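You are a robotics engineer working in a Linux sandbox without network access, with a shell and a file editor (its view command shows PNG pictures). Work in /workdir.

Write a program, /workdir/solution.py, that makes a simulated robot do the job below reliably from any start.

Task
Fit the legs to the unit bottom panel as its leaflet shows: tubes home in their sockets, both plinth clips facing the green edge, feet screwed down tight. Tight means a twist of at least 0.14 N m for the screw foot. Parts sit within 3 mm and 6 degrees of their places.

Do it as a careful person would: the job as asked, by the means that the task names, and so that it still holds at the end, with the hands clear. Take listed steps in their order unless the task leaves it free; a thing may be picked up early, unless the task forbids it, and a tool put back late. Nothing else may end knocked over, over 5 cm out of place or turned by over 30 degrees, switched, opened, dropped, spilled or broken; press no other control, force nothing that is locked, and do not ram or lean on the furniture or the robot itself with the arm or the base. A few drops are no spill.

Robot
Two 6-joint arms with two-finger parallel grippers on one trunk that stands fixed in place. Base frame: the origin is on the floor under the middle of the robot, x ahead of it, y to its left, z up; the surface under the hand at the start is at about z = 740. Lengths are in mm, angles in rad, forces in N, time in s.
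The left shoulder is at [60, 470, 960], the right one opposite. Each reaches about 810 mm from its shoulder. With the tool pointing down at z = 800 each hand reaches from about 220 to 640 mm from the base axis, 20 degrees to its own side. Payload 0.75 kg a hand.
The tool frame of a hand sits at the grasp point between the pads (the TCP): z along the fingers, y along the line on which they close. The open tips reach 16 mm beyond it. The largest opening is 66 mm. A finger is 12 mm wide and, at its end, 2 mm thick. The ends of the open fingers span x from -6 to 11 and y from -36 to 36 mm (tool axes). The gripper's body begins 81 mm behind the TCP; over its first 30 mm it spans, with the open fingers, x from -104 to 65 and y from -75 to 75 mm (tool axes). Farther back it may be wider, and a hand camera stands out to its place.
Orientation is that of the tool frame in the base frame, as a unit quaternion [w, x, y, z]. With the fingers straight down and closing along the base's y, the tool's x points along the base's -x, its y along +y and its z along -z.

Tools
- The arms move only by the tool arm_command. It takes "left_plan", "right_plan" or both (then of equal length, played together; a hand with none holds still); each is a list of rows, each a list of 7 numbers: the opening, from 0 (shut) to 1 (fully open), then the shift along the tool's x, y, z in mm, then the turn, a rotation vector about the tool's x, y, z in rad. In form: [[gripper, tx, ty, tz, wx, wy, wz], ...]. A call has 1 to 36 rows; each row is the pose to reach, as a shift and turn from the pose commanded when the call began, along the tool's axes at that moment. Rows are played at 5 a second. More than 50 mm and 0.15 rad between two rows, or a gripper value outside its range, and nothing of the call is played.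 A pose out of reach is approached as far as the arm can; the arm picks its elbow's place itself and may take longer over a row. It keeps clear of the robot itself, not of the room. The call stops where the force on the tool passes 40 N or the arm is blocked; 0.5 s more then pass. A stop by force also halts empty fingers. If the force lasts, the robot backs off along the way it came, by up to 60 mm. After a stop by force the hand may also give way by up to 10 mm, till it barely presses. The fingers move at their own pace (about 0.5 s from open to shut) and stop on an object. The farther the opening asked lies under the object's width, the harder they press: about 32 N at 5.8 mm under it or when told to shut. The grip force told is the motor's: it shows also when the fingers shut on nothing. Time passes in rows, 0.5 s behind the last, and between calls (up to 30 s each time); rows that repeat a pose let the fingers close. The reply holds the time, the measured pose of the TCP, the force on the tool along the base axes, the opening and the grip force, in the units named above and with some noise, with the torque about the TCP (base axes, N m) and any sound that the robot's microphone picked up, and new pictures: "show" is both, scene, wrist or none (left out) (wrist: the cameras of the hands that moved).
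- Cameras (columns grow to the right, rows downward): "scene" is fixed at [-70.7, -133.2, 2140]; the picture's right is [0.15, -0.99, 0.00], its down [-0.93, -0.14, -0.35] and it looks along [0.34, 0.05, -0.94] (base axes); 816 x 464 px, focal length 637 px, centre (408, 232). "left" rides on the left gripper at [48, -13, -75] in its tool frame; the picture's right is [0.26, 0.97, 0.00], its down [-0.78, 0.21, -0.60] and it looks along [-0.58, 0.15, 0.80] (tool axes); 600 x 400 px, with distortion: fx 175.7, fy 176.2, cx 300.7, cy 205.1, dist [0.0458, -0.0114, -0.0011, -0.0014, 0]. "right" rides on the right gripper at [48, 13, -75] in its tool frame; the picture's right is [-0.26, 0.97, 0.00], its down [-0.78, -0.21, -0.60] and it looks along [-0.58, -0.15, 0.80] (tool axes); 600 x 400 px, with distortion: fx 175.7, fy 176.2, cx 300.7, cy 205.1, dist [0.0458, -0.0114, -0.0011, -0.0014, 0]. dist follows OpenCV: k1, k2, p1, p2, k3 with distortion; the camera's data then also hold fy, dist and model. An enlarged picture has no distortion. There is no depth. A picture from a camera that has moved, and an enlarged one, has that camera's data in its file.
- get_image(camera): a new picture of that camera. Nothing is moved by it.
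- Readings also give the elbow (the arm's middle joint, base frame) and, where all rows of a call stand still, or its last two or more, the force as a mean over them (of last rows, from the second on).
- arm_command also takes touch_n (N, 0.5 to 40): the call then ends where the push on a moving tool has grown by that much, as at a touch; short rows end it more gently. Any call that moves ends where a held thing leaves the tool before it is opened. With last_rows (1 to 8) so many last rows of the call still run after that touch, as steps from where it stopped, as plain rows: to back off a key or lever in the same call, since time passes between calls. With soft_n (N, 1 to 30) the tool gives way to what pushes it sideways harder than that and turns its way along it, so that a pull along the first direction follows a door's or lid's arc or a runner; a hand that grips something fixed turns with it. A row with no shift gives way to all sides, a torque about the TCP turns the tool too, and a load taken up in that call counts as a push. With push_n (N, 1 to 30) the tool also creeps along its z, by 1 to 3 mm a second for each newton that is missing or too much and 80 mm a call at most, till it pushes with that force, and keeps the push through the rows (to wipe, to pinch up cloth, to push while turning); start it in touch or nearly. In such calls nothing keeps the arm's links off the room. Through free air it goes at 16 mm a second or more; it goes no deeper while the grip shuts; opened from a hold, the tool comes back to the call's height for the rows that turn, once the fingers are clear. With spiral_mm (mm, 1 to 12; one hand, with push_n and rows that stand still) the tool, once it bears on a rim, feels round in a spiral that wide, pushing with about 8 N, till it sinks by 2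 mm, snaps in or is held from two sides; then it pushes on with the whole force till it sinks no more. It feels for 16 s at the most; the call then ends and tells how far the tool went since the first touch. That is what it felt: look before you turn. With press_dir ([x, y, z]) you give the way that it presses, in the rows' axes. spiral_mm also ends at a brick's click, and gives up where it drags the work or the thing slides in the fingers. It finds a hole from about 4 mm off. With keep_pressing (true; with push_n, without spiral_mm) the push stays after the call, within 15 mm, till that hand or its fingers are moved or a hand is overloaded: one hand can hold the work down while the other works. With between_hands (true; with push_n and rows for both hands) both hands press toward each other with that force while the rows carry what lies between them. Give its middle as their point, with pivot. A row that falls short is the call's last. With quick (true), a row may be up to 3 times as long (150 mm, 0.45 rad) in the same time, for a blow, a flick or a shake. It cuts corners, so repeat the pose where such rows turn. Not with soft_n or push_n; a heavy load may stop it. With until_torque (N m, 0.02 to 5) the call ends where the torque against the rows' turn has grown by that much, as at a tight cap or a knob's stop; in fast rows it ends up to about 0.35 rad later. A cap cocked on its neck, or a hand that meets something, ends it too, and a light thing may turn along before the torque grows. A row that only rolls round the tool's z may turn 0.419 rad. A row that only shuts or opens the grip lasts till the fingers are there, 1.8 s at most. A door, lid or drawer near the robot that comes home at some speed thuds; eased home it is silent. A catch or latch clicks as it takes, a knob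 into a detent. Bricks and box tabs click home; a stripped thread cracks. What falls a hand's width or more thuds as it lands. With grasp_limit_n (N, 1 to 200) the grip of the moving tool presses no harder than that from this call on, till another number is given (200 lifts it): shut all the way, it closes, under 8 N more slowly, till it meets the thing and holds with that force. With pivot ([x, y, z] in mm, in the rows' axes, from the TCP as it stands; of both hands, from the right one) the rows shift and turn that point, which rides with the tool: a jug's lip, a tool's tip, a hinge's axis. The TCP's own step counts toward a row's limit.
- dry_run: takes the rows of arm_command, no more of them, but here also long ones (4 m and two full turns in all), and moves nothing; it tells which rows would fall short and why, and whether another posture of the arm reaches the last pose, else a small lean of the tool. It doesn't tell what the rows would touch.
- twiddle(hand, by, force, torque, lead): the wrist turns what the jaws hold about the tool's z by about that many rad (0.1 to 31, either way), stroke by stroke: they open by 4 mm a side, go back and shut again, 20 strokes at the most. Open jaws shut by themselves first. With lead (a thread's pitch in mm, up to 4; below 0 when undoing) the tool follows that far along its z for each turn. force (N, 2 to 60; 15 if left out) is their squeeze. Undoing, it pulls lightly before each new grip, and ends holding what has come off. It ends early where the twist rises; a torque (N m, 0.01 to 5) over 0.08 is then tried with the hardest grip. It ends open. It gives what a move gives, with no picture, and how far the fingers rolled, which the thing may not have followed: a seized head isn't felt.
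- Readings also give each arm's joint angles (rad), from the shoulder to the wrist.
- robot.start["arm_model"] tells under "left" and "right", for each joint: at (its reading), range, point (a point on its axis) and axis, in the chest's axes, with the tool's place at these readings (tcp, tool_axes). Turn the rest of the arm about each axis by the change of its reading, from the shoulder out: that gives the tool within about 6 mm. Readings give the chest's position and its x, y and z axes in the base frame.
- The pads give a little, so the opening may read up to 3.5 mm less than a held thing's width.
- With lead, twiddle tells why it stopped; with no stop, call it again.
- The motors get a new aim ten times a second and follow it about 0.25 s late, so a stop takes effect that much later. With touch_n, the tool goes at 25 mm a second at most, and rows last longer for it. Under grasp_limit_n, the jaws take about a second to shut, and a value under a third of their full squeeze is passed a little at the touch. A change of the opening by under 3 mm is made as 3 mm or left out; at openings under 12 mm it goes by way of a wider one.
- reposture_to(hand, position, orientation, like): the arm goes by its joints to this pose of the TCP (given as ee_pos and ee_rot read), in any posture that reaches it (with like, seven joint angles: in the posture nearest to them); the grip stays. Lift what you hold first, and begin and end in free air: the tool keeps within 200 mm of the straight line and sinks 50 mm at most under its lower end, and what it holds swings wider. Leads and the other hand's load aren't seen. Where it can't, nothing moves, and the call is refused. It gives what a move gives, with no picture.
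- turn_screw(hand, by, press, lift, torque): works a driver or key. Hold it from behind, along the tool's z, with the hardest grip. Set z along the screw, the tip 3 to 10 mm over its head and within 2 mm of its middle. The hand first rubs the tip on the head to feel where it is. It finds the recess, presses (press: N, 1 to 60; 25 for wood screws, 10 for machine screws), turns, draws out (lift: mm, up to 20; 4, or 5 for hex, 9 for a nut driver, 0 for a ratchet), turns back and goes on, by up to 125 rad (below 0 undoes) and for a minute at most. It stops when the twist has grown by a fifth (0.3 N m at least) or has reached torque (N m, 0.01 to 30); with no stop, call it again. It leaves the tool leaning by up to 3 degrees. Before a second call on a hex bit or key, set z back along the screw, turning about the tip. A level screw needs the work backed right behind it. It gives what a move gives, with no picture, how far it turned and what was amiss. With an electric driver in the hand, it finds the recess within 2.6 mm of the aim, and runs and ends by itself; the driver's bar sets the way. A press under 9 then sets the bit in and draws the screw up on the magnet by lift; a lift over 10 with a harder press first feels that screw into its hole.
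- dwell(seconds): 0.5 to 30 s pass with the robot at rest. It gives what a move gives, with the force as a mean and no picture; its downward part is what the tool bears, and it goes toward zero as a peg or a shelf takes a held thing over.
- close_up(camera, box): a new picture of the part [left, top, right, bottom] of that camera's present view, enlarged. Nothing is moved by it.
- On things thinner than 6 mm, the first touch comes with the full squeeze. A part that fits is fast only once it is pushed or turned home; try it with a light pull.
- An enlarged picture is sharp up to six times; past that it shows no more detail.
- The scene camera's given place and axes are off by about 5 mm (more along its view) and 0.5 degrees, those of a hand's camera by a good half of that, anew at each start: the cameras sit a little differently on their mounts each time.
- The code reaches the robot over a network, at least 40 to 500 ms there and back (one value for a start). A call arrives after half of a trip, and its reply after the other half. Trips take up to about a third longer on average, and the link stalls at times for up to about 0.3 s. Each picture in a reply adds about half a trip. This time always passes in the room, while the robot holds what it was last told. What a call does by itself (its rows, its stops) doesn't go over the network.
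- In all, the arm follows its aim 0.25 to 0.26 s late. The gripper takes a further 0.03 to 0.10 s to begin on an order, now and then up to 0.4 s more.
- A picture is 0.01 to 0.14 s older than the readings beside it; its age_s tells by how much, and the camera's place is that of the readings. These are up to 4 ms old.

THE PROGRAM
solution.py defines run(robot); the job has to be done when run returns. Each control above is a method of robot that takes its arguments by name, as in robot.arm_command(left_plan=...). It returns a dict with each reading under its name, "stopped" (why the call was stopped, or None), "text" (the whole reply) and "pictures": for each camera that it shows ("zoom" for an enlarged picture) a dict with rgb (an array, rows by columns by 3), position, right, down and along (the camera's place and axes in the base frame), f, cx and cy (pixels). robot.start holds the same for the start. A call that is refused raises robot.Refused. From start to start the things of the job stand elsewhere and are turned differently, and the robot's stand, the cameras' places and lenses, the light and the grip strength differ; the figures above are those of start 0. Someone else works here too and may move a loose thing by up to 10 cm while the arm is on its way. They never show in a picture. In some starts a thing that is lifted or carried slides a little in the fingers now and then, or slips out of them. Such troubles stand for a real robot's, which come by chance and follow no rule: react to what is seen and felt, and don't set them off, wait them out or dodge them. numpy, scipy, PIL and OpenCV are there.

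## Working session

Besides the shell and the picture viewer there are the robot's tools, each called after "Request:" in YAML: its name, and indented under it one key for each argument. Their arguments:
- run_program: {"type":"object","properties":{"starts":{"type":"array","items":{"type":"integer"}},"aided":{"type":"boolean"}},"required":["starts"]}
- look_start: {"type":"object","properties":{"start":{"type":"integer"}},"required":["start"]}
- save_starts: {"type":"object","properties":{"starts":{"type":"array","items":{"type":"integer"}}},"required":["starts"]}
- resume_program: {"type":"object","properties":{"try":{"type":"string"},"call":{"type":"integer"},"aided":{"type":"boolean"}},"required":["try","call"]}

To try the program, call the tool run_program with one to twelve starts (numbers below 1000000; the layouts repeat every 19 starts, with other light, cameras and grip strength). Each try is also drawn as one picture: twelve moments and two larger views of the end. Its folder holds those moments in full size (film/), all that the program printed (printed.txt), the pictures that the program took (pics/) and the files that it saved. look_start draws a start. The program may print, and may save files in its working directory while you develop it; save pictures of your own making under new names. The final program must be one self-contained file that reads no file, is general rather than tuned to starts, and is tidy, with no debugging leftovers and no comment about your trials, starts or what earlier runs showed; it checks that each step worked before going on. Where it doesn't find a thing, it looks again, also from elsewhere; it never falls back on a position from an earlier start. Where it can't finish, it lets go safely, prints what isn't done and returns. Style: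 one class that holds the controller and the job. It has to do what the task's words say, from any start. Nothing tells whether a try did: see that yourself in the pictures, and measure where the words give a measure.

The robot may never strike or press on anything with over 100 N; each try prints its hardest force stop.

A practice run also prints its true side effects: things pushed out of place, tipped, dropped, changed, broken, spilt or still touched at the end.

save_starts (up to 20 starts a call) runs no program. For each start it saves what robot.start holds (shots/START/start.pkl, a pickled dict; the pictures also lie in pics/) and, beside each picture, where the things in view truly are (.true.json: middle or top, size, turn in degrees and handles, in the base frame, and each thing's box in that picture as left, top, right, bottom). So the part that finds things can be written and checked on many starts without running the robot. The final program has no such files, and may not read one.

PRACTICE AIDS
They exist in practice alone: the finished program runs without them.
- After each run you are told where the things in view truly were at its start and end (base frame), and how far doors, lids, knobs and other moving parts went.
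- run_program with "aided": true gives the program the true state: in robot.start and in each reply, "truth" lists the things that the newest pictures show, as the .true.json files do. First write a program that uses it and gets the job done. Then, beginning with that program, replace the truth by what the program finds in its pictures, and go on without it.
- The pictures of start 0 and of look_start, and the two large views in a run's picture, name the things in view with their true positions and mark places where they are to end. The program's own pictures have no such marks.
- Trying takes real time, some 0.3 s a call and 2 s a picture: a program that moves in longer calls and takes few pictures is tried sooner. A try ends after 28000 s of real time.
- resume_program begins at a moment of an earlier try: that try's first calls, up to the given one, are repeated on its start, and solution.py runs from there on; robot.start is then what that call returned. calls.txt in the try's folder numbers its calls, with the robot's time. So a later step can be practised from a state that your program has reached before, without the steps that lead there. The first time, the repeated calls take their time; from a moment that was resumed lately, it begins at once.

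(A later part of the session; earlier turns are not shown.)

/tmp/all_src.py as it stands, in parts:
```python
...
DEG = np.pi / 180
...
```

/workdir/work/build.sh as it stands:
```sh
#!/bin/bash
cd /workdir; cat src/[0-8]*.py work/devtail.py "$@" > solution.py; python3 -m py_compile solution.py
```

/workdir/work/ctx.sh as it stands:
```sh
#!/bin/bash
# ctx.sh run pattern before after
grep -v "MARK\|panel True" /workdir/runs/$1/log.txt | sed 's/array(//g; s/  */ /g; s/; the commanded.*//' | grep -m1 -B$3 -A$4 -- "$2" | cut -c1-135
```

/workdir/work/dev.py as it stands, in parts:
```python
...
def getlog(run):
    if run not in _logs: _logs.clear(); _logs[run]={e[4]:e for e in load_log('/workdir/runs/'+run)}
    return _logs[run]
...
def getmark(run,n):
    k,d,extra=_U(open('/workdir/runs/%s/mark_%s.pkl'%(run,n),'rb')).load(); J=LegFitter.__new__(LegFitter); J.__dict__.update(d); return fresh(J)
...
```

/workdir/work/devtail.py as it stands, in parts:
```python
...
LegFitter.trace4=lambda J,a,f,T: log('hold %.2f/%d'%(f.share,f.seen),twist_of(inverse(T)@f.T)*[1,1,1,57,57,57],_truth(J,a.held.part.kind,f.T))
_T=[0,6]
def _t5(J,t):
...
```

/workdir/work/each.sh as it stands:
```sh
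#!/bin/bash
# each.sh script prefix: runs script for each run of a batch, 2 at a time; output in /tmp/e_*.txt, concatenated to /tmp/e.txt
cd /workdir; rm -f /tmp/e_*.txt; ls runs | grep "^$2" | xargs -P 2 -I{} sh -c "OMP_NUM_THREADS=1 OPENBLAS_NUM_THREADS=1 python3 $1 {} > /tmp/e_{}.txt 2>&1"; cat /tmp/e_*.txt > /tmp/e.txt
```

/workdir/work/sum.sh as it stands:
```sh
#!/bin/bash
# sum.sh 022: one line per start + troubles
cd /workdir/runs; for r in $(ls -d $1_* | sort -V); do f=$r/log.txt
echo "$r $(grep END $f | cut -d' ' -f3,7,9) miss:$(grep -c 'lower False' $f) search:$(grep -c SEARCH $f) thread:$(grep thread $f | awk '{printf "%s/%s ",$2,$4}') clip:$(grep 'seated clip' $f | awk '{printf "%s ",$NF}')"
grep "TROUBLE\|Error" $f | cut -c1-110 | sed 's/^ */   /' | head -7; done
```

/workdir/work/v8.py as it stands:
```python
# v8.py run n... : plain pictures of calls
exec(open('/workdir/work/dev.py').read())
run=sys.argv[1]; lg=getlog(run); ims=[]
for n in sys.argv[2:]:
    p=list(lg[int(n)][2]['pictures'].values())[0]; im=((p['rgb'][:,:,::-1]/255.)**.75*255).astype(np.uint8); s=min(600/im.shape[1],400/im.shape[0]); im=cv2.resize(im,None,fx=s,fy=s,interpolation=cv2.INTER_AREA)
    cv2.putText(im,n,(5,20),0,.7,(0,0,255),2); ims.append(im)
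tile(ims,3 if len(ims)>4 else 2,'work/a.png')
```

```bash
cd /workdir && sed -i 's/^_T=\[0,6\]/_T=[0,11]/' work/devtail.py && work/build.sh && rm -rf snap/src && cp -r src snap/src
```

```text
(no output)
```

Request:
run_program:
  starts: [0,1,2,4,5,7,11,12,13,14,17,18]
  aided: true

```text
start 0: the program ran to its end; ended at 870 s after 530 calls; force stops 0; side effects: none; picture: runs/023_start0/film.png
truly, at the start (base frame, mm): unit bottom panel middle [425.0, -23.0, 773.0], turned -90.0 degrees; leg tube middle [542.0, 307.0, 797.0], turned 64.0 degrees; leg tube middle [405.0, 202.0, 797.0], turned -90.0 degrees; leg tube middle [409.0, 335.0, 797.0], turned -166.0 degrees; leg tube middle [515.0, 364.0, 797.0], turned 95.0 degrees; plinth clip middle [330.0, 310.0, 765.0], turned -143.0 degrees; plinth clip middle [332.0, 218.0, 765.0], turned -155.0 degrees; screw foot middle [285.0, -290.0, 771.0], turned 4.0 degrees; screw foot middle [415.0, -410.0, 771.0], turned -111.0 degrees; screw foot middle [512.0, -260.0, 771.0], turned 7.0 degrees; screw foot middle [504.0, -403.0, 771.0], turned 79.0 degrees; unit legs kit board middle [415.0, -23.0, 758.0], turned -90.0 degrees; unit legs leaflet middle [682.0, 87.0, 873.0], turned -90.0 degrees
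truly, at the end (base frame, mm): unit bottom panel middle [424.0, -24.0, 773.0], turned -90.0 degrees; leg tube middle [500.0, 81.0, 823.0], turned 89.0 degrees; leg tube middle [500.0, -129.0, 823.0], turned -92.0 degrees; leg tube middle [350.0, 81.0, 823.0], turned -153.0 degrees; leg tube middle [350.0, -129.0, 823.0], turned 86.0 degrees; plinth clip middle [340.0, -129.0, 813.0], turned -89.0 degrees; plinth clip middle [340.0, 81.0, 813.0], turned -89.0 degrees; screw foot middle [350.0, -129.0, 867.0], turned 15.0 degrees; screw foot middle [350.0, 81.0, 867.0], turned 21.0 degrees; screw foot middle [500.0, -129.0, 867.0], turned 36.0 degrees; screw foot middle [500.0, 81.0, 867.0], turned 33.0 degrees; brown mailer right inner wall middle [403.0, 709.0, 741.0], turned to 0.0 degrees (shut 90.0, open 0.0); wax tin middle [530.0, 635.0, 749.0], turned -90.0 degrees; brown mailer right front ear middle [317.0, 785.0, 741.0], turned to -0.0 degrees (shut 90.0, open 0.0); brown mailer right outer wall middle [403.0, 776.0, 741.0], turned to -0.0 degrees (shut 90.0, open 0.0); yellow carton middle [565.0, 715.0, 749.0], turned -84.0 degrees
truly, parts that move: brown mailer right inner wall turns from 90 (shut) to 0 (open) degrees: 0 at the start, 0 to 0 on the way, 0 at the end; brown mailer right wall top turns from 90 (shut) to 0 (open) degrees: 0 at the start, 0 to 0 on the way, 0 at the end; brown mailer right front ear turns from 90 (shut) to 0 (open) degrees: -0 at the start, -0 to -0 on the way, -0 at the end; brown mailer right outer wall turns from 90 (shut) to 0 (open) degrees: -0 at the start, -0 to -0 on the way, -0 at the end; brown mailer right back ear turns from 90 (shut) to 0 (open) degrees: 0 at the start, 0 to 0 on the way, 0 at the end

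start 1: the program ran to its end; ended at 882 s after 532 calls; force stops 0; side effects: none; picture: runs/023_start1/film.png
truly, at the start (base frame, mm): unit bottom panel middle [404.0, 145.0, 773.0], turned -90.0 degrees; leg tube middle [305.0, 421.0, 797.0], turned -87.0 degrees; leg tube middle [521.0, 530.0, 797.0], turned -126.0 degrees; leg tube middle [250.0, 385.0, 797.0], turned -99.0 degrees; leg tube middle [608.0, 464.0, 757.0], turned -88.0 degrees; plinth clip middle [348.0, 544.0, 765.0], turned -74.0 degrees; plinth clip middle [425.0, 515.0, 765.0], turned -69.0 degrees; screw foot middle [293.0, -246.0, 771.0], turned 113.0 degrees; screw foot middle [441.0, -249.0, 771.0], turned -174.0 degrees; screw foot middle [261.0, -77.0, 771.0], turned 11.0 degrees; screw foot middle [525.0, -118.0, 771.0], turned -78.0 degrees; unit legs kit board middle [395.0, 145.0, 758.0], turned -90.0 degrees; unit legs leaflet middle [664.0, 178.0, 873.0], turned -92.0 degrees
truly, at the end (base frame, mm): unit bottom panel middle [404.0, 145.0, 773.0], turned -90.0 degrees; leg tube middle [480.0, 250.0, 823.0], turned -94.0 degrees; leg tube middle [330.0, 40.0, 823.0], turned -153.0 degrees; leg tube middle [330.0, 250.0, 823.0], turned -93.0 degrees; leg tube middle [480.0, 40.0, 823.0], turned -92.0 degrees; plinth clip middle [320.0, 40.0, 813.0], turned -92.0 degrees; plinth clip middle [320.0, 250.0, 813.0], turned -91.0 degrees; screw foot middle [330.0, 250.0, 867.0], turned -14.0 degrees; screw foot middle [480.0, 40.0, 867.0], turned -75.0 degrees; screw foot middle [480.0, 250.0, 867.0], turned 8.0 degrees; screw foot middle [330.0, 40.0, 867.0], turned -51.0 degrees; wax tin middle [480.0, 785.0, 749.0], turned -90.0 degrees
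truly, parts that move: brown mailer right inner wall turns from 90 (shut) to 0 (open) degrees: 0 at the start, 0 to 0 on the way, 0 at the end; brown mailer right wall top turns from 90 (shut) to 0 (open) degrees: 0 at the start, 0 to 0 on the way, 0 at the end; brown mailer right outer wall turns from 90 (shut) to 0 (open) degrees: -0 at the start, -0 to -0 on the way, -0 at the end

start 2: the program ran to its end; ended at 928 s after 496 calls; force stops 0; side effects: none; picture: runs/023_start2/film.png
truly, at the start (base frame, mm): unit bottom panel middle [423.0, 142.0, 773.0], turned -90.0 degrees; leg tube middle [357.0, 519.0, 797.0], turned -168.0 degrees; leg tube middle [402.0, 366.0, 797.0], turned -90.0 degrees; leg tube middle [540.0, 460.0, 797.0], turned -37.0 degrees; leg tube middle [487.0, 367.0, 797.0], turned -90.0 degrees; plinth clip middle [519.0, 537.0, 765.0], turned 42.0 degrees; plinth clip middle [324.0, 451.0, 765.0], turned -171.0 degrees; screw foot middle [389.0, -269.0, 771.0], turned 9.0 degrees; screw foot middle [309.0, -129.0, 772.0], turned -63.0 degrees; screw foot middle [507.0, -175.0, 771.0], turned 112.0 degrees; screw foot middle [310.0, -257.0, 771.0], turned 103.0 degrees; unit legs kit board middle [414.0, 142.0, 758.0], turned -90.0 degrees; unit legs leaflet middle [702.0, 185.0, 873.0], turned -96.0 degrees
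truly, at the end (base frame, mm): unit bottom panel middle [423.0, 142.0, 773.0], turned -90.0 degrees; leg tube middle [348.0, 247.0, 823.0], turned 147.0 degrees; leg tube middle [498.0, 247.0, 823.0], turned -93.0 degrees; leg tube middle [499.0, 37.0, 823.0], turned -33.0 degrees; leg tube middle [349.0, 37.0, 823.0], turned -93.0 degrees; plinth clip middle [339.0, 36.0, 813.0], turned -89.0 degrees; plinth clip middle [338.0, 246.0, 813.0], turned -87.0 degrees; screw foot middle [499.0, 37.0, 867.0], turned 96.0 degrees; screw foot middle [498.0, 247.0, 867.0], turned -50.0 degrees; screw foot middle [349.0, 37.0, 867.0], turned 155.0 degrees; screw foot middle [348.0, 247.0, 867.0], turned -5.0 degrees
truly, parts that move: brown mailer right back ear turns from 90 (shut) to 0 (open) degrees: 0 at the start, 0 to 0 on the way, 0 at the end; brown mailer right lid wing turns from 90 (shut) to 0 (open) degrees: 0 at the start, 0 to 0 on the way, 0 at the end; brown mailer right inner wall turns from 90 (shut) to 0 (open) degrees: 0 at the start, 0 to 0 on the way, 0 at the end; brown mailer right wall top turns from 90 (shut) to 0 (open) degrees: 0 at the start, 0 to 0 on the way, 0 at the end

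start 4: the program ran to its end; ended at 830 s after 525 calls; force stops 1, the hardest at 48 N; side effects: none; picture: runs/023_start4/film.png
truly, at the start (base frame, mm): unit bottom panel middle [380.0, 24.0, 773.0], turned 87.0 degrees; leg tube middle [437.0, 220.0, 797.0], turned 93.0 degrees; leg tube middle [511.0, 246.0, 797.0], turned -120.0 degrees; leg tube middle [522.0, 362.0, 797.0], turned 76.0 degrees; leg tube middle [249.0, 375.0, 797.0], turned 128.0 degrees; plinth clip middle [428.0, 429.0, 765.0], turned 141.0 degrees; plinth clip middle [295.0, 305.0, 765.0], turned -74.0 degrees; screw foot middle [316.0, -173.0, 773.0], turned -91.0 degrees; screw foot middle [301.0, -315.0, 771.0], turned -108.0 degrees; screw foot middle [500.0, -254.0, 771.0], turned -115.0 degrees; screw foot middle [390.0, -306.0, 772.0], turned -177.0 degrees; unit legs kit board middle [380.0, 51.0, 758.0], turned -91.0 degrees
truly, at the end (base frame, mm): unit bottom panel middle [380.0, 26.0, 773.0], turned 87.0 degrees; leg tube middle [299.0, -75.0, 823.0], turned 84.0 degrees; leg tube middle [459.0, 128.0, 823.0], turned -96.0 degrees; leg tube middle [449.0, -82.0, 823.0], turned 84.0 degrees; leg tube middle [309.0, 135.0, 823.0], turned 146.0 degrees; plinth clip middle [459.0, -82.0, 813.0], turned 88.0 degrees; plinth clip middle [469.0, 127.0, 813.0], turned 83.0 degrees; screw foot middle [299.0, -75.0, 867.0], turned -112.0 degrees; screw foot middle [449.0, -82.0, 867.0], turned 23.0 degrees; screw foot middle [459.0, 128.0, 867.0], turned -150.0 degrees; screw foot middle [309.0, 135.0, 867.0], turned -16.0 degrees; wax tin middle [480.0, 685.0, 749.0], turned -90.0 degrees; brown mailer right inner wall middle [353.0, 759.0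, 741.0], turned to 0.0 degrees (shut 90.0, open 0.0); brown mailer right wall top middle [353.0, 792.0, 741.0], turned to 0.0 degrees (shut 90.0, open 0.0); brown mailer right outer wall middle [353.0, 826.0, 741.0], turned to -0.0 degrees (shut 90.0, open 0.0); brown mailer right front ear middle [267.0, 835.0, 741.0], turned to -0.0 degrees (shut 90.0, open 0.0)
truly, parts that move: brown mailer right inner wall turns from 90 (shut) to 0 (open) degrees: 0 at the start, 0 to 0 on the way, 0 at the end; brown mailer right wall top turns from 90 (shut) to 0 (open) degrees: 0 at the start, 0 to 0 on the way, 0 at the end; brown mailer right outer wall turns from 90 (shut) to 0 (open) degrees: -0 at the start, -0 to -0 on the way, -0 at the end; brown mailer right front ear turns from 90 (shut) to 0 (open) degrees: -0 at the start, -0 to -0 on the way, -0 at the end; brown mailer right back ear turns from 90 (shut) to 0 (open) degrees: 0 at the start, 0 to 0 on the way, 0 at the end

start 5: the program ran to its end; ended at 915 s after 512 calls; force stops 0; side effects: none; picture: runs/023_start5/film.png
truly, at the start (base frame, mm): unit bottom panel middle [354.0, 45.0, 773.0], turned -90.0 degrees; leg tube middle [228.0, 424.0, 797.0], turned -163.0 degrees; leg tube middle [586.0, 299.0, 757.0], turned -93.0 degrees; leg tube middle [291.0, 419.0, 797.0], turned 118.0 degrees; leg tube middle [420.0, 270.0, 797.0], turned -90.0 degrees; plinth clip middle [260.0, 313.0, 765.0], turned 8.0 degrees; plinth clip middle [399.0, 417.0, 765.0], turned -16.0 degrees; screw foot middle [482.0, -214.0, 771.0], turned -166.0 degrees; screw foot middle [250.0, -315.0, 772.0], turned -95.0 degrees; screw foot middle [285.0, -179.0, 773.0], turned 58.0 degrees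; screw foot middle [399.0, -362.0, 771.0], turned -61.0 degrees; unit legs kit board middle [345.0, 45.0, 758.0], turned -90.0 degrees; unit legs leaflet middle [641.0, 58.0, 873.0], turned -88.0 degrees
truly, at the end (base frame, mm): unit bottom panel middle [354.0, 45.0, 773.0], turned -90.0 degrees; leg tube middle [280.0, -60.0, 823.0], turned -33.0 degrees; leg tube middle [430.0, 150.0, 823.0], turned 147.0 degrees; leg tube middle [430.0, -60.0, 823.0], turned -33.0 degrees; plinth clip middle [270.0, 150.0, 813.0], turned -89.0 degrees; plinth clip middle [270.0, -60.0, 813.0], turned -88.0 degrees; screw foot middle [430.0, 150.0, 867.0], turned 161.0 degrees; screw foot middle [430.0, -60.0, 867.0], turned 38.0 degrees; screw foot middle [280.0, -60.0, 867.0], turned 41.0 degrees; screw foot middle [280.0, 150.0, 867.0], turned 56.0 degrees; brown mailer right inner wall middle [303.0, 759.0, 741.0], turned to 0.0 degrees (shut 90.0, open 0.0); brown mailer right outer wall middle [303.0, 826.0, 741.0], turned to -0.0 degrees (shut 90.0, open 0.0); brown mailer right front ear middle [217.0, 835.0, 741.0], turned to -0.0 degrees (shut 90.0, open 0.0)
truly, parts that move: brown mailer right inner wall turns from 90 (shut) to 0 (open) degrees: 0 at the start, 0 to 0 on the way, 0 at the end; brown mailer right wall top turns from 90 (shut) to 0 (open) degrees: 0 at the start, 0 to 0 on the way, 0 at the end; brown mailer right outer wall turns from 90 (shut) to 0 (open) degrees: -0 at the start, -0 to -0 on the way, -0 at the end; brown mailer right back ear turns from 90 (shut) to 0 (open) degrees: 0 at the start, 0 to 0 on the way, 0 at the end; brown mailer right front ear turns from 90 (shut) to 0 (open) degrees: -0 at the start, -0 to -0 on the way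, -0 at the end

start 7: the program ran to its end; ended at 996 s after 582 calls; force stops 0; side effects: none; picture: runs/023_start7/film.png
truly, at the start (base frame, mm): unit bottom panel middle [492.0, 32.0, 773.0], turned -91.0 degrees; leg tube middle [544.0, 429.0, 797.0], turned 92.0 degrees; leg tube middle [714.0, 309.0, 757.0], turned 91.0 degrees; leg tube middle [714.0, 363.0, 757.0], turned 79.0 degrees; leg tube middle [563.0, 255.0, 797.0], turned -91.0 degrees; plinth clip middle [375.0, 437.0, 765.0], turned 37.0 degrees; plinth clip middle [356.0, 272.0, 765.0], turned 31.0 degrees; screw foot middle [610.0, -252.0, 771.0], turned -45.0 degrees; screw foot middle [384.0, -324.0, 772.0], turned -33.0 degrees; screw foot middle [517.0, -194.0, 773.0], turned -91.0 degrees; screw foot middle [536.0, -335.0, 771.0], turned -102.0 degrees; brown mailer right front ear middle [367.0, 835.0, 741.0], turned to -0.0 degrees (shut 90.0, open 0.0); brown mailer right inner wall middle [453.0, 759.0, 741.0], turned to 0.0 degrees (shut 90.0, open 0.0); brown mailer right wall top middle [453.0, 792.0, 741.0], turned to 0.0 degrees (shut 90.0, open 0.0); brown mailer right outer wall middle [453.0, 826.0, 741.0], turned to -0.0 degrees (shut 90.0, open 0.0); unit legs kit board middle [483.0, 32.0, 758.0], turned -91.0 degrees
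truly, at the end (base frame, mm): unit bottom panel middle [492.0, 31.0, 773.0], turned -92.0 degrees; leg tube middle [414.0, -71.0, 823.0], turned 25.0 degrees; leg tube middle [564.0, -76.0, 823.0], turned 145.0 degrees; leg tube middle [571.0, 134.0, 823.0], turned -95.0 degrees; plinth clip middle [410.0, 139.0, 813.0], turned -91.0 degrees; plinth clip middle [405.0, -72.0, 813.0], turned -91.0 degrees; screw foot middle [564.0, -76.0, 867.0], turned -64.0 degrees; screw foot middle [571.0, 134.0, 867.0], turned -143.0 degrees; screw foot middle [414.0, -71.0, 867.0], turned -96.0 degrees; screw foot middle [421.0, 138.0, 867.0], turned -120.0 degrees; brown mailer right inner wall middle [453.0, 759.0, 741.0], turned to 0.0 degrees (shut 90.0, open 0.0); wax tin middle [580.0, 685.0, 749.0], turned -90.0 degrees
truly, parts that move: brown mailer right front ear turns from 90 (shut) to 0 (open) degrees: -0 at the start, -0 to -0 on the way, -0 at the end; brown mailer right inner wall turns from 90 (shut) to 0 (open) degrees: 0 at the start, 0 to 0 on the way, 0 at the end; brown mailer right wall top turns from 90 (shut) to 0 (open) degrees: 0 at the start, 0 to 0 on the way, 0 at the end; brown mailer right outer wall turns from 90 (shut) to 0 (open) degrees: -0 at the start, -0 to -0 on the way, -0 at the end; brown mailer right lid wing turns from 90 (shut) to 0 (open) degrees: 0 at the start, 0 to 0 on the way, 0 at the end

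start 11: the program ran to its end; ended at 1345 s after 623 calls; force stops 0; side effects: none; picture: runs/023_start11/film.png
truly, at the start (base frame, mm): unit bottom panel middle [499.0, -36.0, 773.0], turned -91.0 degrees; leg tube middle [535.0, 326.0, 797.0], turned 102.0 degrees; leg tube middle [641.0, 289.0, 797.0], turned 65.0 degrees; leg tube middle [358.0, 365.0, 797.0], turned -64.0 degrees; leg tube middle [427.0, 372.0, 797.0], turned -116.0 degrees; plinth clip middle [365.0, 292.0, 765.0], turned -178.0 degrees; plinth clip middle [376.0, 175.0, 765.0], turned 22.0 degrees; screw foot middle [369.0, -277.0, 771.0], turned 68.0 degrees; screw foot middle [355.0, -362.0, 771.0], turned 58.0 degrees; screw foot middle [572.0, -247.0, 772.0], turned 8.0 degrees; screw foot middle [589.0, -410.0, 771.0], turned -120.0 degrees; unit legs kit board middle [490.0, -36.0, 758.0], turned -91.0 degrees
truly, at the end (base frame, mm): unit bottom panel middle [499.0, -35.0, 773.0], turned -91.0 degrees; leg tube middle [573.0, -142.0, 823.0], turned 86.0 degrees; leg tube middle [426.0, 71.0, 823.0], turned 86.0 degrees; leg tube middle [576.0, 68.0, 823.0], turned -33.0 degrees; leg tube middle [423.0, -139.0, 823.0], turned -94.0 degrees; plinth clip middle [417.0, 70.0, 813.0], turned -89.0 degrees; plinth clip middle [413.0, -139.0, 813.0], turned -91.0 degrees; screw foot middle [423.0, -139.0, 867.0], turned 64.0 degrees; screw foot middle [426.0, 71.0, 867.0], turned 174.0 degrees; screw foot middle [573.0, -142.0, 867.0], turned 1.0 degrees; screw foot middle [576.0, 68.0, 867.0], turned -165.0 degrees; brown mailer right inner wall middle [453.0, 659.0, 741.0], turned to 0.0 degrees (shut 90.0, open 0.0); brown mailer right wall top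 middle [453.0, 692.0, 741.0], turned to 0.0 degrees (shut 90.0, open 0.0); brown mailer right outer wall middle [453.0, 726.0, 741.0], turned to -0.0 degrees (shut 90.0, open 0.0); wax tin middle [580.0, 585.0, 749.0], turned -90.0 degrees; brown mailer right back ear middle [539.0, 735.0, 741.0], turned to 0.0 degrees (shut 90.0, open 0.0)
truly, parts that move: brown mailer right inner wall turns from 90 (shut) to 0 (open) degrees: 0 at the start, 0 to 0 on the way, 0 at the end; brown mailer right front ear turns from 90 (shut) to 0 (open) degrees: -0 at the start, -0 to -0 on the way, -0 at the end; brown mailer right wall top turns from 90 (shut) to 0 (open) degrees: 0 at the start, 0 to 0 on the way, 0 at the end; brown mailer right outer wall turns from 90 (shut) to 0 (open) degrees: -0 at the start, -0 to -0 on the way, -0 at the end; brown mailer right back ear turns from 90 (shut) to 0 (open) degrees: 0 at the start, 0 to 0 on the way, 0 at the end

start 12: the program ran to its end; ended at 916 s after 539 calls; force stops 0; side effects: none; picture: runs/023_start12/film.png
truly, at the start (base frame, mm): unit bottom panel middle [404.0, -55.0, 773.0], turned -90.0 degrees; leg tube middle [531.0, 291.0, 797.0], turned 161.0 degrees; leg tube middle [286.0, 151.0, 797.0], turned 50.0 degrees; leg tube middle [616.0, 233.0, 757.0], turned -72.0 degrees; leg tube middle [301.0, 236.0, 797.0], turned -36.0 degrees; plinth clip middle [263.0, 340.0, 765.0], turned 123.0 degrees; plinth clip middle [451.0, 350.0, 765.0], turned -101.0 degrees; screw foot middle [335.0, -280.0, 773.0], turned -90.0 degrees; screw foot middle [349.0, -411.0, 772.0], turned 159.0 degrees; screw foot middle [435.0, -280.0, 773.0], turned -90.0 degrees; screw foot middle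 [534.0, -345.0, 771.0], turned 163.0 degrees; unit legs kit board middle [395.0, -55.0, 758.0], turned -90.0 degrees; unit legs leaflet middle [696.0, -2.0, 873.0], turned -87.0 degrees
truly, at the end (base frame, mm): unit bottom panel middle [404.0, -55.0, 773.0], turned -90.0 degrees; leg tube middle [480.0, -160.0, 823.0], turned 147.0 degrees; leg tube middle [480.0, 50.0, 823.0], turned -33.0 degrees; leg tube middle [330.0, -160.0, 823.0], turned -33.0 degrees; plinth clip middle [321.0, 50.0, 813.0], turned -89.0 degrees; plinth clip middle [320.0, -160.0, 813.0], turned -89.0 degrees; screw foot middle [330.0, -160.0, 867.0], turned -110.0 degrees; screw foot middle [330.0, 50.0, 867.0], turned -69.0 degrees; screw foot middle [480.0, -160.0, 867.0], turned -94.0 degrees; screw foot middle [480.0, 50.0, 867.0], turned 129.0 degrees; brown mailer right inner wall middle [353.0, 659.0, 741.0], turned to 0.0 degrees (shut 90.0, open 0.0); brown mailer right wall top middle [353.0, 692.0, 741.0], turned to 0.0 degrees (shut 90.0, open 0.0); wax tin middle [480.0, 585.0, 749.0], turned -90.0 degrees; brown mailer right front ear middle [267.0, 735.0, 741.0], turned to -0.0 degrees (shut 90.0, open 0.0); brown mailer right outer wall middle [353.0, 726.0, 741.0], turned to -0.0 degrees (shut 90.0, open 0.0); yellow carton middle [515.0, 665.0, 749.0], turned -84.0 degrees
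truly, parts that move: brown mailer right inner wall turns from 90 (shut) to 0 (open) degrees: 0 at the start, 0 to 0 on the way, 0 at the end; brown mailer right wall top turns from 90 (shut) to 0 (open) degrees: 0 at the start, 0 to 0 on the way, 0 at the end; brown mailer right front ear turns from 90 (shut) to 0 (open) degrees: -0 at the start, -0 to -0 on the way, -0 at the end; brown mailer right outer wall turns from 90 (shut) to 0 (open) degrees: -0 at the start, -0 to -0 on the way, -0 at the end; brown mailer right back ear turns from 90 (shut) to 0 (open) degrees: 0 at the start, 0 to 0 on the way, 0 at the end

start 13: the program ran to its end; ended at 896 s after 517 calls; force stops 0; side effects: none; picture: runs/023_start13/film.png
truly, at the start (base frame, mm): unit bottom panel middle [397.0, 113.0, 773.0], turned -91.0 degrees; leg tube middle [271.0, 507.0, 797.0], turned -65.0 degrees; leg tube middle [254.0, 344.0, 797.0], turned 34.0 degrees; leg tube middle [388.0, 494.0, 797.0], turned 89.0 degrees; leg tube middle [452.0, 480.0, 797.0], turned -2.0 degrees; plinth clip middle [582.0, 402.0, 765.0], turned 94.0 degrees; plinth clip middle [312.0, 427.0, 765.0], turned 149.0 degrees; screw foot middle [371.0, -278.0, 771.0], turned 163.0 degrees; screw foot middle [259.0, -260.0, 771.0], turned 20.0 degrees; screw foot middle [503.0, -139.0, 771.0], turned 65.0 degrees; screw foot middle [274.0, -144.0, 771.0], turned -45.0 degrees; unit legs kit board middle [387.0, 113.0, 758.0], turned -91.0 degrees; unit legs leaflet middle [679.0, 32.0, 873.0], turned -90.0 degrees
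truly, at the end (base frame, mm): unit bottom panel middle [397.0, 113.0, 773.0], turned -91.0 degrees; leg tube middle [324.0, 219.0, 823.0], turned -94.0 degrees; leg tube middle [474.0, 217.0, 823.0], turned 86.0 degrees; leg tube middle [471.0, 7.0, 823.0], turned 86.0 degrees; leg tube middle [321.0, 9.0, 823.0], turned -34.0 degrees; plinth clip middle [311.0, 9.0, 813.0], turned -89.0 degrees; plinth clip middle [314.0, 220.0, 813.0], turned -91.0 degrees; screw foot middle [324.0, 219.0, 867.0], turned 41.0 degrees; screw foot middle [321.0, 9.0, 867.0], turned -55.0 degrees; screw foot middle [471.0, 7.0, 867.0], turned 105.0 degrees; screw foot middle [474.0, 217.0, 867.0], turned -49.0 degrees; wax tin middle [480.0, 735.0, 749.0], turned -90.0 degrees; brown mailer right inner wall middle [353.0, 809.0, 741.0], turned to 0.0 degrees (shut 90.0, open 0.0); brown mailer right wall top middle [353.0, 842.0, 741.0], turned to 0.0 degrees (shut 90.0, open 0.0)
truly, parts that move: brown mailer right inner wall turns from 90 (shut) to 0 (open) degrees: 0 at the start, 0 to 0 on the way, 0 at the end; brown mailer right wall top turns from 90 (shut) to 0 (open) degrees: 0 at the start, 0 to 0 on the way, 0 at the end; brown mailer right outer wall turns from 90 (shut) to 0 (open) degrees: -0 at the start, -0 to -0 on the way, -0 at the end; brown mailer right back ear turns from 90 (shut) to 0 (open) degrees: 0 at the start, 0 to 0 on the way, 0 at the end; brown mailer right front ear turns from 90 (shut) to 0 (open) degrees: -0 at the start, -0 to -0 on the way, -0 at the end

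start 14: the program ran to its end; ended at 1049 s after 601 calls; force stops 0; side effects: none; picture: runs/023_start14/film.png
truly, at the start (base frame, mm): unit bottom panel middle [371.0, 75.0, 773.0], turned 1.0 degrees; leg tube middle [358.0, 243.0, 797.0], turned 49.0 degrees; leg tube middle [508.0, 377.0, 797.0], turned 162.0 degrees; leg tube middle [375.0, 438.0, 797.0], turned -67.0 degrees; leg tube middle [294.0, 398.0, 797.0], turned 79.0 degrees; plinth clip middle [278.0, 316.0, 765.0], turned -128.0 degrees; plinth clip middle [277.0, 472.0, 765.0], turned 138.0 degrees; screw foot middle [502.0, -245.0, 771.0], turned -29.0 degrees; screw foot middle [419.0, -324.0, 771.0], turned 164.0 degrees; screw foot middle [281.0, -263.0, 772.0], turned 53.0 degrees; screw foot middle [488.0, -141.0, 771.0], turned -16.0 degrees; unit legs kit board middle [372.0, 85.0, 758.0], turned -88.0 degrees; unit legs leaflet middle [666.0, 189.0, 873.0], turned -89.0 degrees
truly, at the end (base frame, mm): unit bottom panel middle [371.0, 75.0, 773.0], turned 0.0 degrees; leg tube middle [476.0, 151.0, 823.0], turned 57.0 degrees; leg tube middle [476.0, 2.0, 823.0], turned 178.0 degrees; leg tube middle [266.0, 150.0, 823.0], turned 57.0 degrees; plinth clip middle [266.0, -9.0, 813.0], turned -2.0 degrees; plinth clip middle [477.0, -9.0, 813.0], turned 2.0 degrees; screw foot middle [476.0, 151.0, 867.0], turned 39.0 degrees; screw foot middle [266.0, 150.0, 867.0], turned -63.0 degrees; screw foot middle [266.0, 0.0, 867.0], turned 35.0 degrees; screw foot middle [476.0, 2.0, 867.0], turned 42.0 degrees; wax tin middle [480.0, 735.0, 749.0], turned -90.0 degrees; brown mailer right inner wall middle [353.0, 809.0, 741.0], turned to 0.0 degrees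 (shut 90.0, open 0.0); brown mailer right wall top middle [353.0, 842.0, 741.0], turned to 0.0 degrees (shut 90.0, open 0.0)
truly, parts that move: brown mailer right inner wall turns from 90 (shut) to 0 (open) degrees: 0 at the start, 0 to 0 on the way, 0 at the end; brown mailer right wall top turns from 90 (shut) to 0 (open) degrees: 0 at the start, 0 to 0 on the way, 0 at the end; brown mailer right outer wall turns from 90 (shut) to 0 (open) degrees: -0 at the start, -0 to -0 on the way, -0 at the end; brown mailer right front ear turns from 90 (shut) to 0 (open) degrees: -0 at the start, -0 to -0 on the way, -0 at the end

start 17: the program ran to its end; ended at 1200 s after 541 calls; force stops 0; side effects: none; picture: runs/023_start17/film.png
truly, at the start (base frame, mm): unit bottom panel middle [495.0, 48.0, 773.0], turned -89.0 degrees; leg tube middle [620.0, 375.0, 797.0], turned 58.0 degrees; leg tube middle [336.0, 234.0, 797.0], turned -25.0 degrees; leg tube middle [547.0, 406.0, 797.0], turned -40.0 degrees; leg tube middle [411.0, 238.0, 797.0], turned 130.0 degrees; plinth clip middle [365.0, 314.0, 765.0], turned -44.0 degrees; plinth clip middle [358.0, 443.0, 765.0], turned 11.0 degrees; screw foot middle [376.0, -201.0, 771.0], turned -44.0 degrees; screw foot middle [568.0, -316.0, 771.0], turned 171.0 degrees; screw foot middle [584.0, -235.0, 771.0], turned -4.0 degrees; screw foot middle [397.0, -346.0, 771.0], turned 86.0 degrees; unit legs kit board middle [485.0, 48.0, 758.0], turned -89.0 degrees; unit legs leaflet middle [799.0, -20.0, 873.0], turned -103.0 degrees
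truly, at the end (base frame, mm): unit bottom panel middle [495.0, 49.0, 773.0], turned -89.0 degrees; leg tube middle [570.0, 154.0, 823.0], turned 30.0 degrees; leg tube middle [422.0, -57.0, 823.0], turned -33.0 degrees; leg tube middle [572.0, -56.0, 823.0], turned 148.0 degrees; plinth clip middle [412.0, -58.0, 813.0], turned -88.0 degrees; plinth clip middle [410.0, 153.0, 813.0], turned -89.0 degrees; screw foot middle [572.0, -56.0, 867.0], turned -1.0 degrees; screw foot middle [420.0, 153.0, 867.0], turned 153.0 degrees; screw foot middle [422.0, -57.0, 867.0], turned 23.0 degrees; screw foot middle [570.0, 154.0, 867.0], turned -5.0 degrees; brown mailer right inner wall middle [453.0, 759.0, 741.0], turned to 0.0 degrees (shut 90.0, open 0.0); brown mailer right wall top middle [453.0, 792.0, 741.0], turned to 0.0 degrees (shut 90.0, open 0.0); wax tin middle [580.0, 685.0, 749.0], turned -90.0 degrees
truly, parts that move: brown mailer right inner wall turns from 90 (shut) to 0 (open) degrees: 0 at the start, 0 to 0 on the way, 0 at the end; brown mailer right wall top turns from 90 (shut) to 0 (open) degrees: 0 at the start, 0 to 0 on the way, 0 at the end; brown mailer right front ear turns from 90 (shut) to 0 (open) degrees: -0 at the start, -0 to -0 on the way, -0 at the end; brown mailer right outer wall turns from 90 (shut) to 0 (open) degrees: -0 at the start, -0 to -0 on the way, -0 at the end

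start 18: the program ran to its end; ended at 961 s after 514 calls; force stops 0; side effects: none; picture: runs/023_start18/film.png
truly, at the start (base frame, mm): unit bottom panel middle [486.0, 97.0, 773.0], turned -91.0 degrees; leg tube middle [609.0, 281.0, 797.0], turned 14.0 degrees; leg tube middle [373.0, 456.0, 797.0], turned 62.0 degrees; leg tube middle [562.0, 455.0, 797.0], turned 67.0 degrees; leg tube middle [453.0, 460.0, 797.0], turned -16.0 degrees; plinth clip middle [625.0, 439.0, 765.0], turned -173.0 degrees; plinth clip middle [352.0, 379.0, 765.0], turned -146.0 degrees; screw foot middle [411.0, -126.0, 773.0], turned -91.0 degrees; screw foot middle [336.0, -225.0, 771.0], turned 148.0 degrees; screw foot middle [511.0, -128.0, 773.0], turned -91.0 degrees; screw foot middle [588.0, -168.0, 771.0], turned -56.0 degrees; unit legs kit board middle [477.0, 98.0, 758.0], turned -91.0 degrees; unit legs leaflet middle [761.0, -40.0, 873.0], turned -92.0 degrees; wax tin middle [580.0, 685.0, 749.0], turned -90.0 degrees
truly, at the end (base frame, mm): unit bottom panel middle [486.0, 97.0, 773.0], turned -92.0 degrees; leg tube middle [565.0, 200.0, 823.0], turned 26.0 degrees; leg tube middle [415.0, 204.0, 823.0], turned 25.0 degrees; leg tube middle [409.0, -6.0, 823.0], turned -33.0 degrees; leg tube middle [559.0, -10.0, 823.0], turned -34.0 degrees; plinth clip middle [405.0, 205.0, 813.0], turned -91.0 degrees; plinth clip middle [399.0, -5.0, 813.0], turned -91.0 degrees; screw foot middle [565.0, 200.0, 867.0], turned -53.0 degrees; screw foot middle [415.0, 204.0, 867.0], turned -98.0 degrees; screw foot middle [409.0, -6.0, 867.0], turned -95.0 degrees; screw foot middle [559.0, -10.0, 867.0], turned -76.0 degrees; brown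 mailer right inner wall middle [453.0, 759.0, 741.0], turned to 0.0 degrees (shut 90.0, open 0.0); brown mailer right wall top middle [453.0, 792.0, 741.0], turned to 0.0 degrees (shut 90.0, open 0.0)
truly, parts that move: brown mailer right inner wall turns from 90 (shut) to 0 (open) degrees: 0 at the start, 0 to 0 on the way, 0 at the end; brown mailer right wall top turns from 90 (shut) to 0 (open) degrees: 0 at the start, 0 to 0 on the way, 0 at the end; brown mailer right front ear turns from 90 (shut) to 0 (open) degrees: -0 at the start, -0 to -0 on the way, -0 at the end; brown mailer right outer wall turns from 90 (shut) to 0 (open) degrees: -0 at the start, -0 to -0 on the way, -0 at the end; brown mailer right lid wing turns from 90 (shut) to 0 (open) degrees: 0 at the start, 0 to 0 on the way, 0 at the end; brown mailer right back ear turns from 90 (shut) to 0 (open) degrees: 0 at the start, 0 to 0 on the way, 0 at the end
```

```bash
cd /workdir; work/sum.sh 023; grep -h "STOPPED" runs/023_start4/log.txt | grep -v torque | cut -c1-200; cat runs/023*/printed.txt | head
```

```text
023_start0 530 869.5 83 miss:1 search:0 thread:0.0/0.6 0.0/1.6 0.0/-0.1 1.0/-0.3  clip:0.4 0.5 
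   TROUBLE #144 no room for the hand
023_start1 532 882.2 96 miss:1 search:1 thread:0.0/0.6 0.0/-0.3 1.0/0.4 0.0/-0.3  clip:-1.0 -0.9 
023_start2 496 927.9 73 miss:0 search:0 thread:0.0/0.0 0.0/-0.3 -1.0/0.3 0.0/0.3  clip:0.8 2.3 
023_start4 525 830.0 110 miss:3 search:0 thread:0.0/-0.5 -1.0/3.4 0.0/1.4 1.0/0.7  clip:1.2 -1.4 
   TROUBLE #293 the fingers missed the foot
023_start5 512 914.8 85 miss:1 search:0 thread:0.0/0.1 -1.0/3.7 None/0.1 0.0/-0.5  clip:0.3 1.3 
023_start7 582 996.0 123 miss:0 search:0 thread:1.0/-0.3 0.0/4.2 1.0/-0.2 0.0/0.4  clip:0.2 0.0 
   TROUBLE #23 a tube lies the other way round
023_start11 623 1344.9 102 miss:1 search:3 thread:1.0/0.5 0.0/-0.5 1.0/0.4 0.0/-0.3  clip:-0.3 3.1 1.7 
   TROUBLE #218 no room for the hand
   TROUBLE #230 a foot is not where it was
   TROUBLE #426 the fingers missed a foot
   TROUBLE #442 stopped on the way up: stopped in row 3 (right hand): the held thing left the tool; the commanded
023_start12 539 915.9 88 miss:0 search:0 thread:-1.0/-0.5 0.0/4.3 0.0/0.3 0.0/0.3  clip:0.3 -0.1 
023_start13 517 895.8 143 miss:0 search:1 thread:0.0/0.0 0.0/0.5 0.0/0.6 0.0/-1.2  clip:0.7 -2.1 
   TROUBLE #252 the fingers missed a foot
   TROUBLE #258 a foot is not where it was
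023_start14 601 1049.4 143 miss:2 search:1 thread:0.0/1.9 0.0/4.3 0.0/0.2 0.0/0.8  clip:-3.5 0.5 -1.3 
   TROUBLE #118 no room for the hand
   TROUBLE #126 the hand did not get down to the place
   TROUBLE #134 the hand did not get down to the place
023_start17 541 1200.0 89 miss:0 search:0 thread:1.0/-1.0 0.0/-0.2 0.0/0.1 0.0/-0.3  clip:-0.5 0.2 
   TROUBLE #130 no room for the hand
023_start18 514 960.6 122 miss:1 search:0 thread:1.0/-0.5 0.0/0.1 0.0/-1.0 0.0/-0.7  clip:0.7 -0.4 
   TROUBLE #155 no room for the hand
 #292 STOPPED stopped in row 1 (left hand): the force on the tool passed its limit at 48 N (the readings are from after the stop); the commanded pose is now the measured one
```

```bash
cd /workdir && for r in 0 17 18; do work/ctx.sh 023_start$r "no room" 7 0 | grep -v "opening\|settle\| other"; echo; done; work/ctx.sh 023_start14 "no room" 9 32 | grep -v "opening\|settle\| other"; echo;  work/ctx.sh 023_start4 "passed its limit" 9 12
```

```text
 put_on #133
 hold 0.60/210 [-0.1 -0. -0. -0. 0. -0. ] err[ 2.5 -25.1 6.2] tilt 0/8 yawerr 2.8
 refit tube 0.39 0.44/311 [ 0.1 0.4 5.7 1. 0.3 -0. ] err[ 0.8 -1.6 -0.4] tilt 0/0 yawerr -0.4
 run_up 4 [ 2.3 -0.3 3.9 0.4]
 #141 lower False clip [ 2.7 -3.6 81.1 1.5] F [-0.8 2.8 14.4]
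 hold 0.77/484 [ 3.3 25.1 -4.9 -0.1 -8.8 -2.5] err[ 3.1 -0.2 -1.1] tilt 9/9 yawerr 0.8
 refit tube 0.64 0.68/69 [ 0.9 -0.1 0.1 -0.8 0.5 -0. ] err[ 1.1 -1. -0.3] tilt 1/1 yawerr 0.6
TROUBLE #144 no room for the hand

 refit tube 0.93 0.95/320 [-0.4 -1.3 -0.8 -0.5 0. 0. ] err[-0.7 -0.9 -0.8] tilt 0/0 yawerr 0.7
 seated tube True [-0.4 -1.3 -0.8] yaw 0.0
BRING clip 1
 plan ('left', 'lean 29 w 3', 'cost 15.3', [363.3, 442.9, 766.3]), '->', 1, None)
 refit clip 0.84 0.91/548 [ 0. 1.2 -0.3 -0.3 0.8 -0.1] err[-0.2 2.3 1.1] tilt 0/0 yawerr -0.3
TROUBLE #130 no room for the hand

 refit clip 0.81 0.88/447 [-0.3 1.2 1.3 -0.5 -0.9 0.7] err[1.3 1.4 1.2] tilt 1/0 yawerr -0.2
 seated clip True [-0.5 0.5 1.3] yaw 0.7
BRING clip 0
 plan ('left', 'lean -45 w 51', 'cost 19.6', [630.3, 429.8, 764.3]), '->', 0, None)
 refit clip 0.80 0.91/674 [-1.1 0.9 1. -0.5 0.1 -0.7] err[ 3.4 -5. 0.3] tilt 0/0 yawerr -0.9
TROUBLE #155 no room for the hand

 refit clip 0.80 0.90/498 [-3.3 0. 0.4 -0.6 -0.3 1.3] err[ 2.2 -2.3 -0.6] tilt 0/0 yawerr -0.2
 #115 panel False 0.80 0.90/498 [-3.3 0. 0.4 -0.6 -0.3 1.3]
 hold 0.76/220 [ 0.4 -1.1 2.2 -2.5 1.3 -0.2] err[ 2.5 -2.9 0.9] tilt 2/0 yawerr 0.4
 put_on #115
 hold 0.85/82 [ 2.7 -12.5 25.2 -56.8 2. 4. ] err[-0.7 6. 18.5] tilt 58/2
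 refit tube 0.74 0.75/359 [0.8 1.7 0.1 0.5 0.3 0. ] err[ 1.1 0.4 -1. ] tilt 0/0 yawerr -0.4
TROUBLE #118 no room for the hand
RECOVER
 put_down #121
 hold 0.75/94 [ 0.6 -0.8 1.4 -5.1 0.1 0.9] err[ 2.5 -18.7 13.2] tilt 4/65 yawerr 4.5
TROUBLE #126 the hand did not get down to the place
RECOVER
 put_down #129
 hold 0.82/68 [-0.1 -0.8 0.1 -0.5 0.1 -0.1] err[ 7.8 -23.1 7. ] tilt 0/89 yawerr 6.9
TROUBLE #134 the hand did not get down to the place
RECOVER
 #139 STOPPED stopped in row 4 (left hand): the force on the tool changed by as much as was asked
BRING clip 1
 LOOK_ON clip 1
 refit clip 0.30 0.40/416 [-1.1 3.2 -0.2 1. 0.2 23.8] err[ 251.3 -328.3 48. ] tilt 0/0 yawerr 48.8
 SEARCH [0, 0, 1]
 look_at #144 [231.1 293.3 783.3]
 #147 panel False 0.94 0.95/61 [-0.5 -0.6 0.7 -0.1 0.1 -0. ]
 found clip 0.77 [233.1 329.9 765.6] up 1.0 err[1.1 2.1 0.6] tilt 0/0 yawerr 0.3
 plan ('left', 'lean 40 w 3', 'cost 14.1', [280.8, 464.9, 765. ]), '->', 1, None)
 #153 panel False 0.00 0.00/0 [0. 0. 0. 0. 0. 0.]
 refit clip 0.81 0.88/502 [-4.3 -6.9 -0.3 -0.6 -0.1 0.8] err[-3.3 -3. -0.3] tilt 0/0 yawerr 0.2
 #159 panel False 0.91 0.94/190 [ 1.6 -0.5 0.3 -0.3 0.7 0.1]
 hold 0.74/234 [ 0.1 -0.3 0.7 -2.6 0.6 0.3] err[-2. -3.7 0. ] tilt 3/0 yawerr 0.5
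 put_on #159
 hold 0.65/258 [ 0.1 1.4 -2.3 3.9 0.1 0.7] err[0.7 3.9 0.3] tilt 2/7 yawerr 0.5
 refit tube 0.93 0.93/311 [ 0.4 -0.1 -0.3 0.1 -0.3 0. ] err[ 1.5 0.7 -1.3] tilt 0/0 yawerr 0.7
 run_up 3 [-0.3 0.3 -1.1 0.3]
 #168 lower True clip [-1.8 -2. 3.4 0.7] F [ 1.1 -1.4 2.9]

 refit tube 0.93 0.94/244 [ 1.2 -0. 0.2 -0. -0.8 -0. ] err[ 1.1 -0.4 -0. ] tilt 0/0 yawerr 1.2
 run_up 4 [1.8 1.2 1. 0.3]
 #281 lower True foot [1.6 1.3 0.7 0.3] F [-0.8 -1.2 3.5]
 opening 66.0 65.6 0.0
 refit foot 0.90 0.93/339 [-0.2 -0.7 0.1 -0.4 -0. -0. ] err[ 1.2 -0.4 0.1] tilt 0/0
 seated foot True [-0.1 -0.3 0.1] yaw -15.0
TIGHTEN 3
 window left lean 0 335
 refit foot 0.75 0.81/302 [-0.5 -0.4 2.5 -0.5 -0.3 0. ] err[ 1.6 -0.6 2.7] tilt 1/0
 #292 STOPPED stopped in row 1 (left hand): the force on the tool passed its limit at 48 N (the readings are from after the stop)
 settle [ -5.4 3.9 12.7 130.5] -> 2 [-13.2 -27.7 15.6 5.4]
 opening 47.0 46.9 0.1
TROUBLE #293 the fingers missed the foot
RECOVER
 opening 58.9 59.0 0.2
BRING foot 3
TIGHTEN 3
 window left lean 0 335
 refit foot 0.82 0.92/302 [ 0.8 0.3 -1.3 0.3 -0.4 -0. ] err[ 1.1 -0.5 1.4] tilt 0/0
 opening 66.0 66.0 0.0
 settle [ 2.7 0.5 -10.9 2.4] -> 2 [-0.3 -0. -1. 0.6]
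 opening 47.0 50.2 18.8
```

```bash
cd /workdir && python3 - <<'E'
exec(open('/workdir/work/dev.py').read())
lg=getlog('023_start4')
for n in range(283,294):
    e=lg[n]; r=e[2]
    if e[0]=='arm_command':
        p=np.array(e[1]['left_plan']); print(n,len(p),p[-1],'q',np.round(np.array(r['left_joint angles'])/DEG),r['left_ee_pos'],r['time_s'],r['text'].split('\n')[0][:150])
print(getmark('023_start4','end').arms[0].limits/DEG)
E
python3 work/v8.py 023_start0 132 133 135 136 143 144
```

```text
Traceback (most recent call last):
  File "<stdin>", line 6, in <module>
KeyError: 'left_plan'
```

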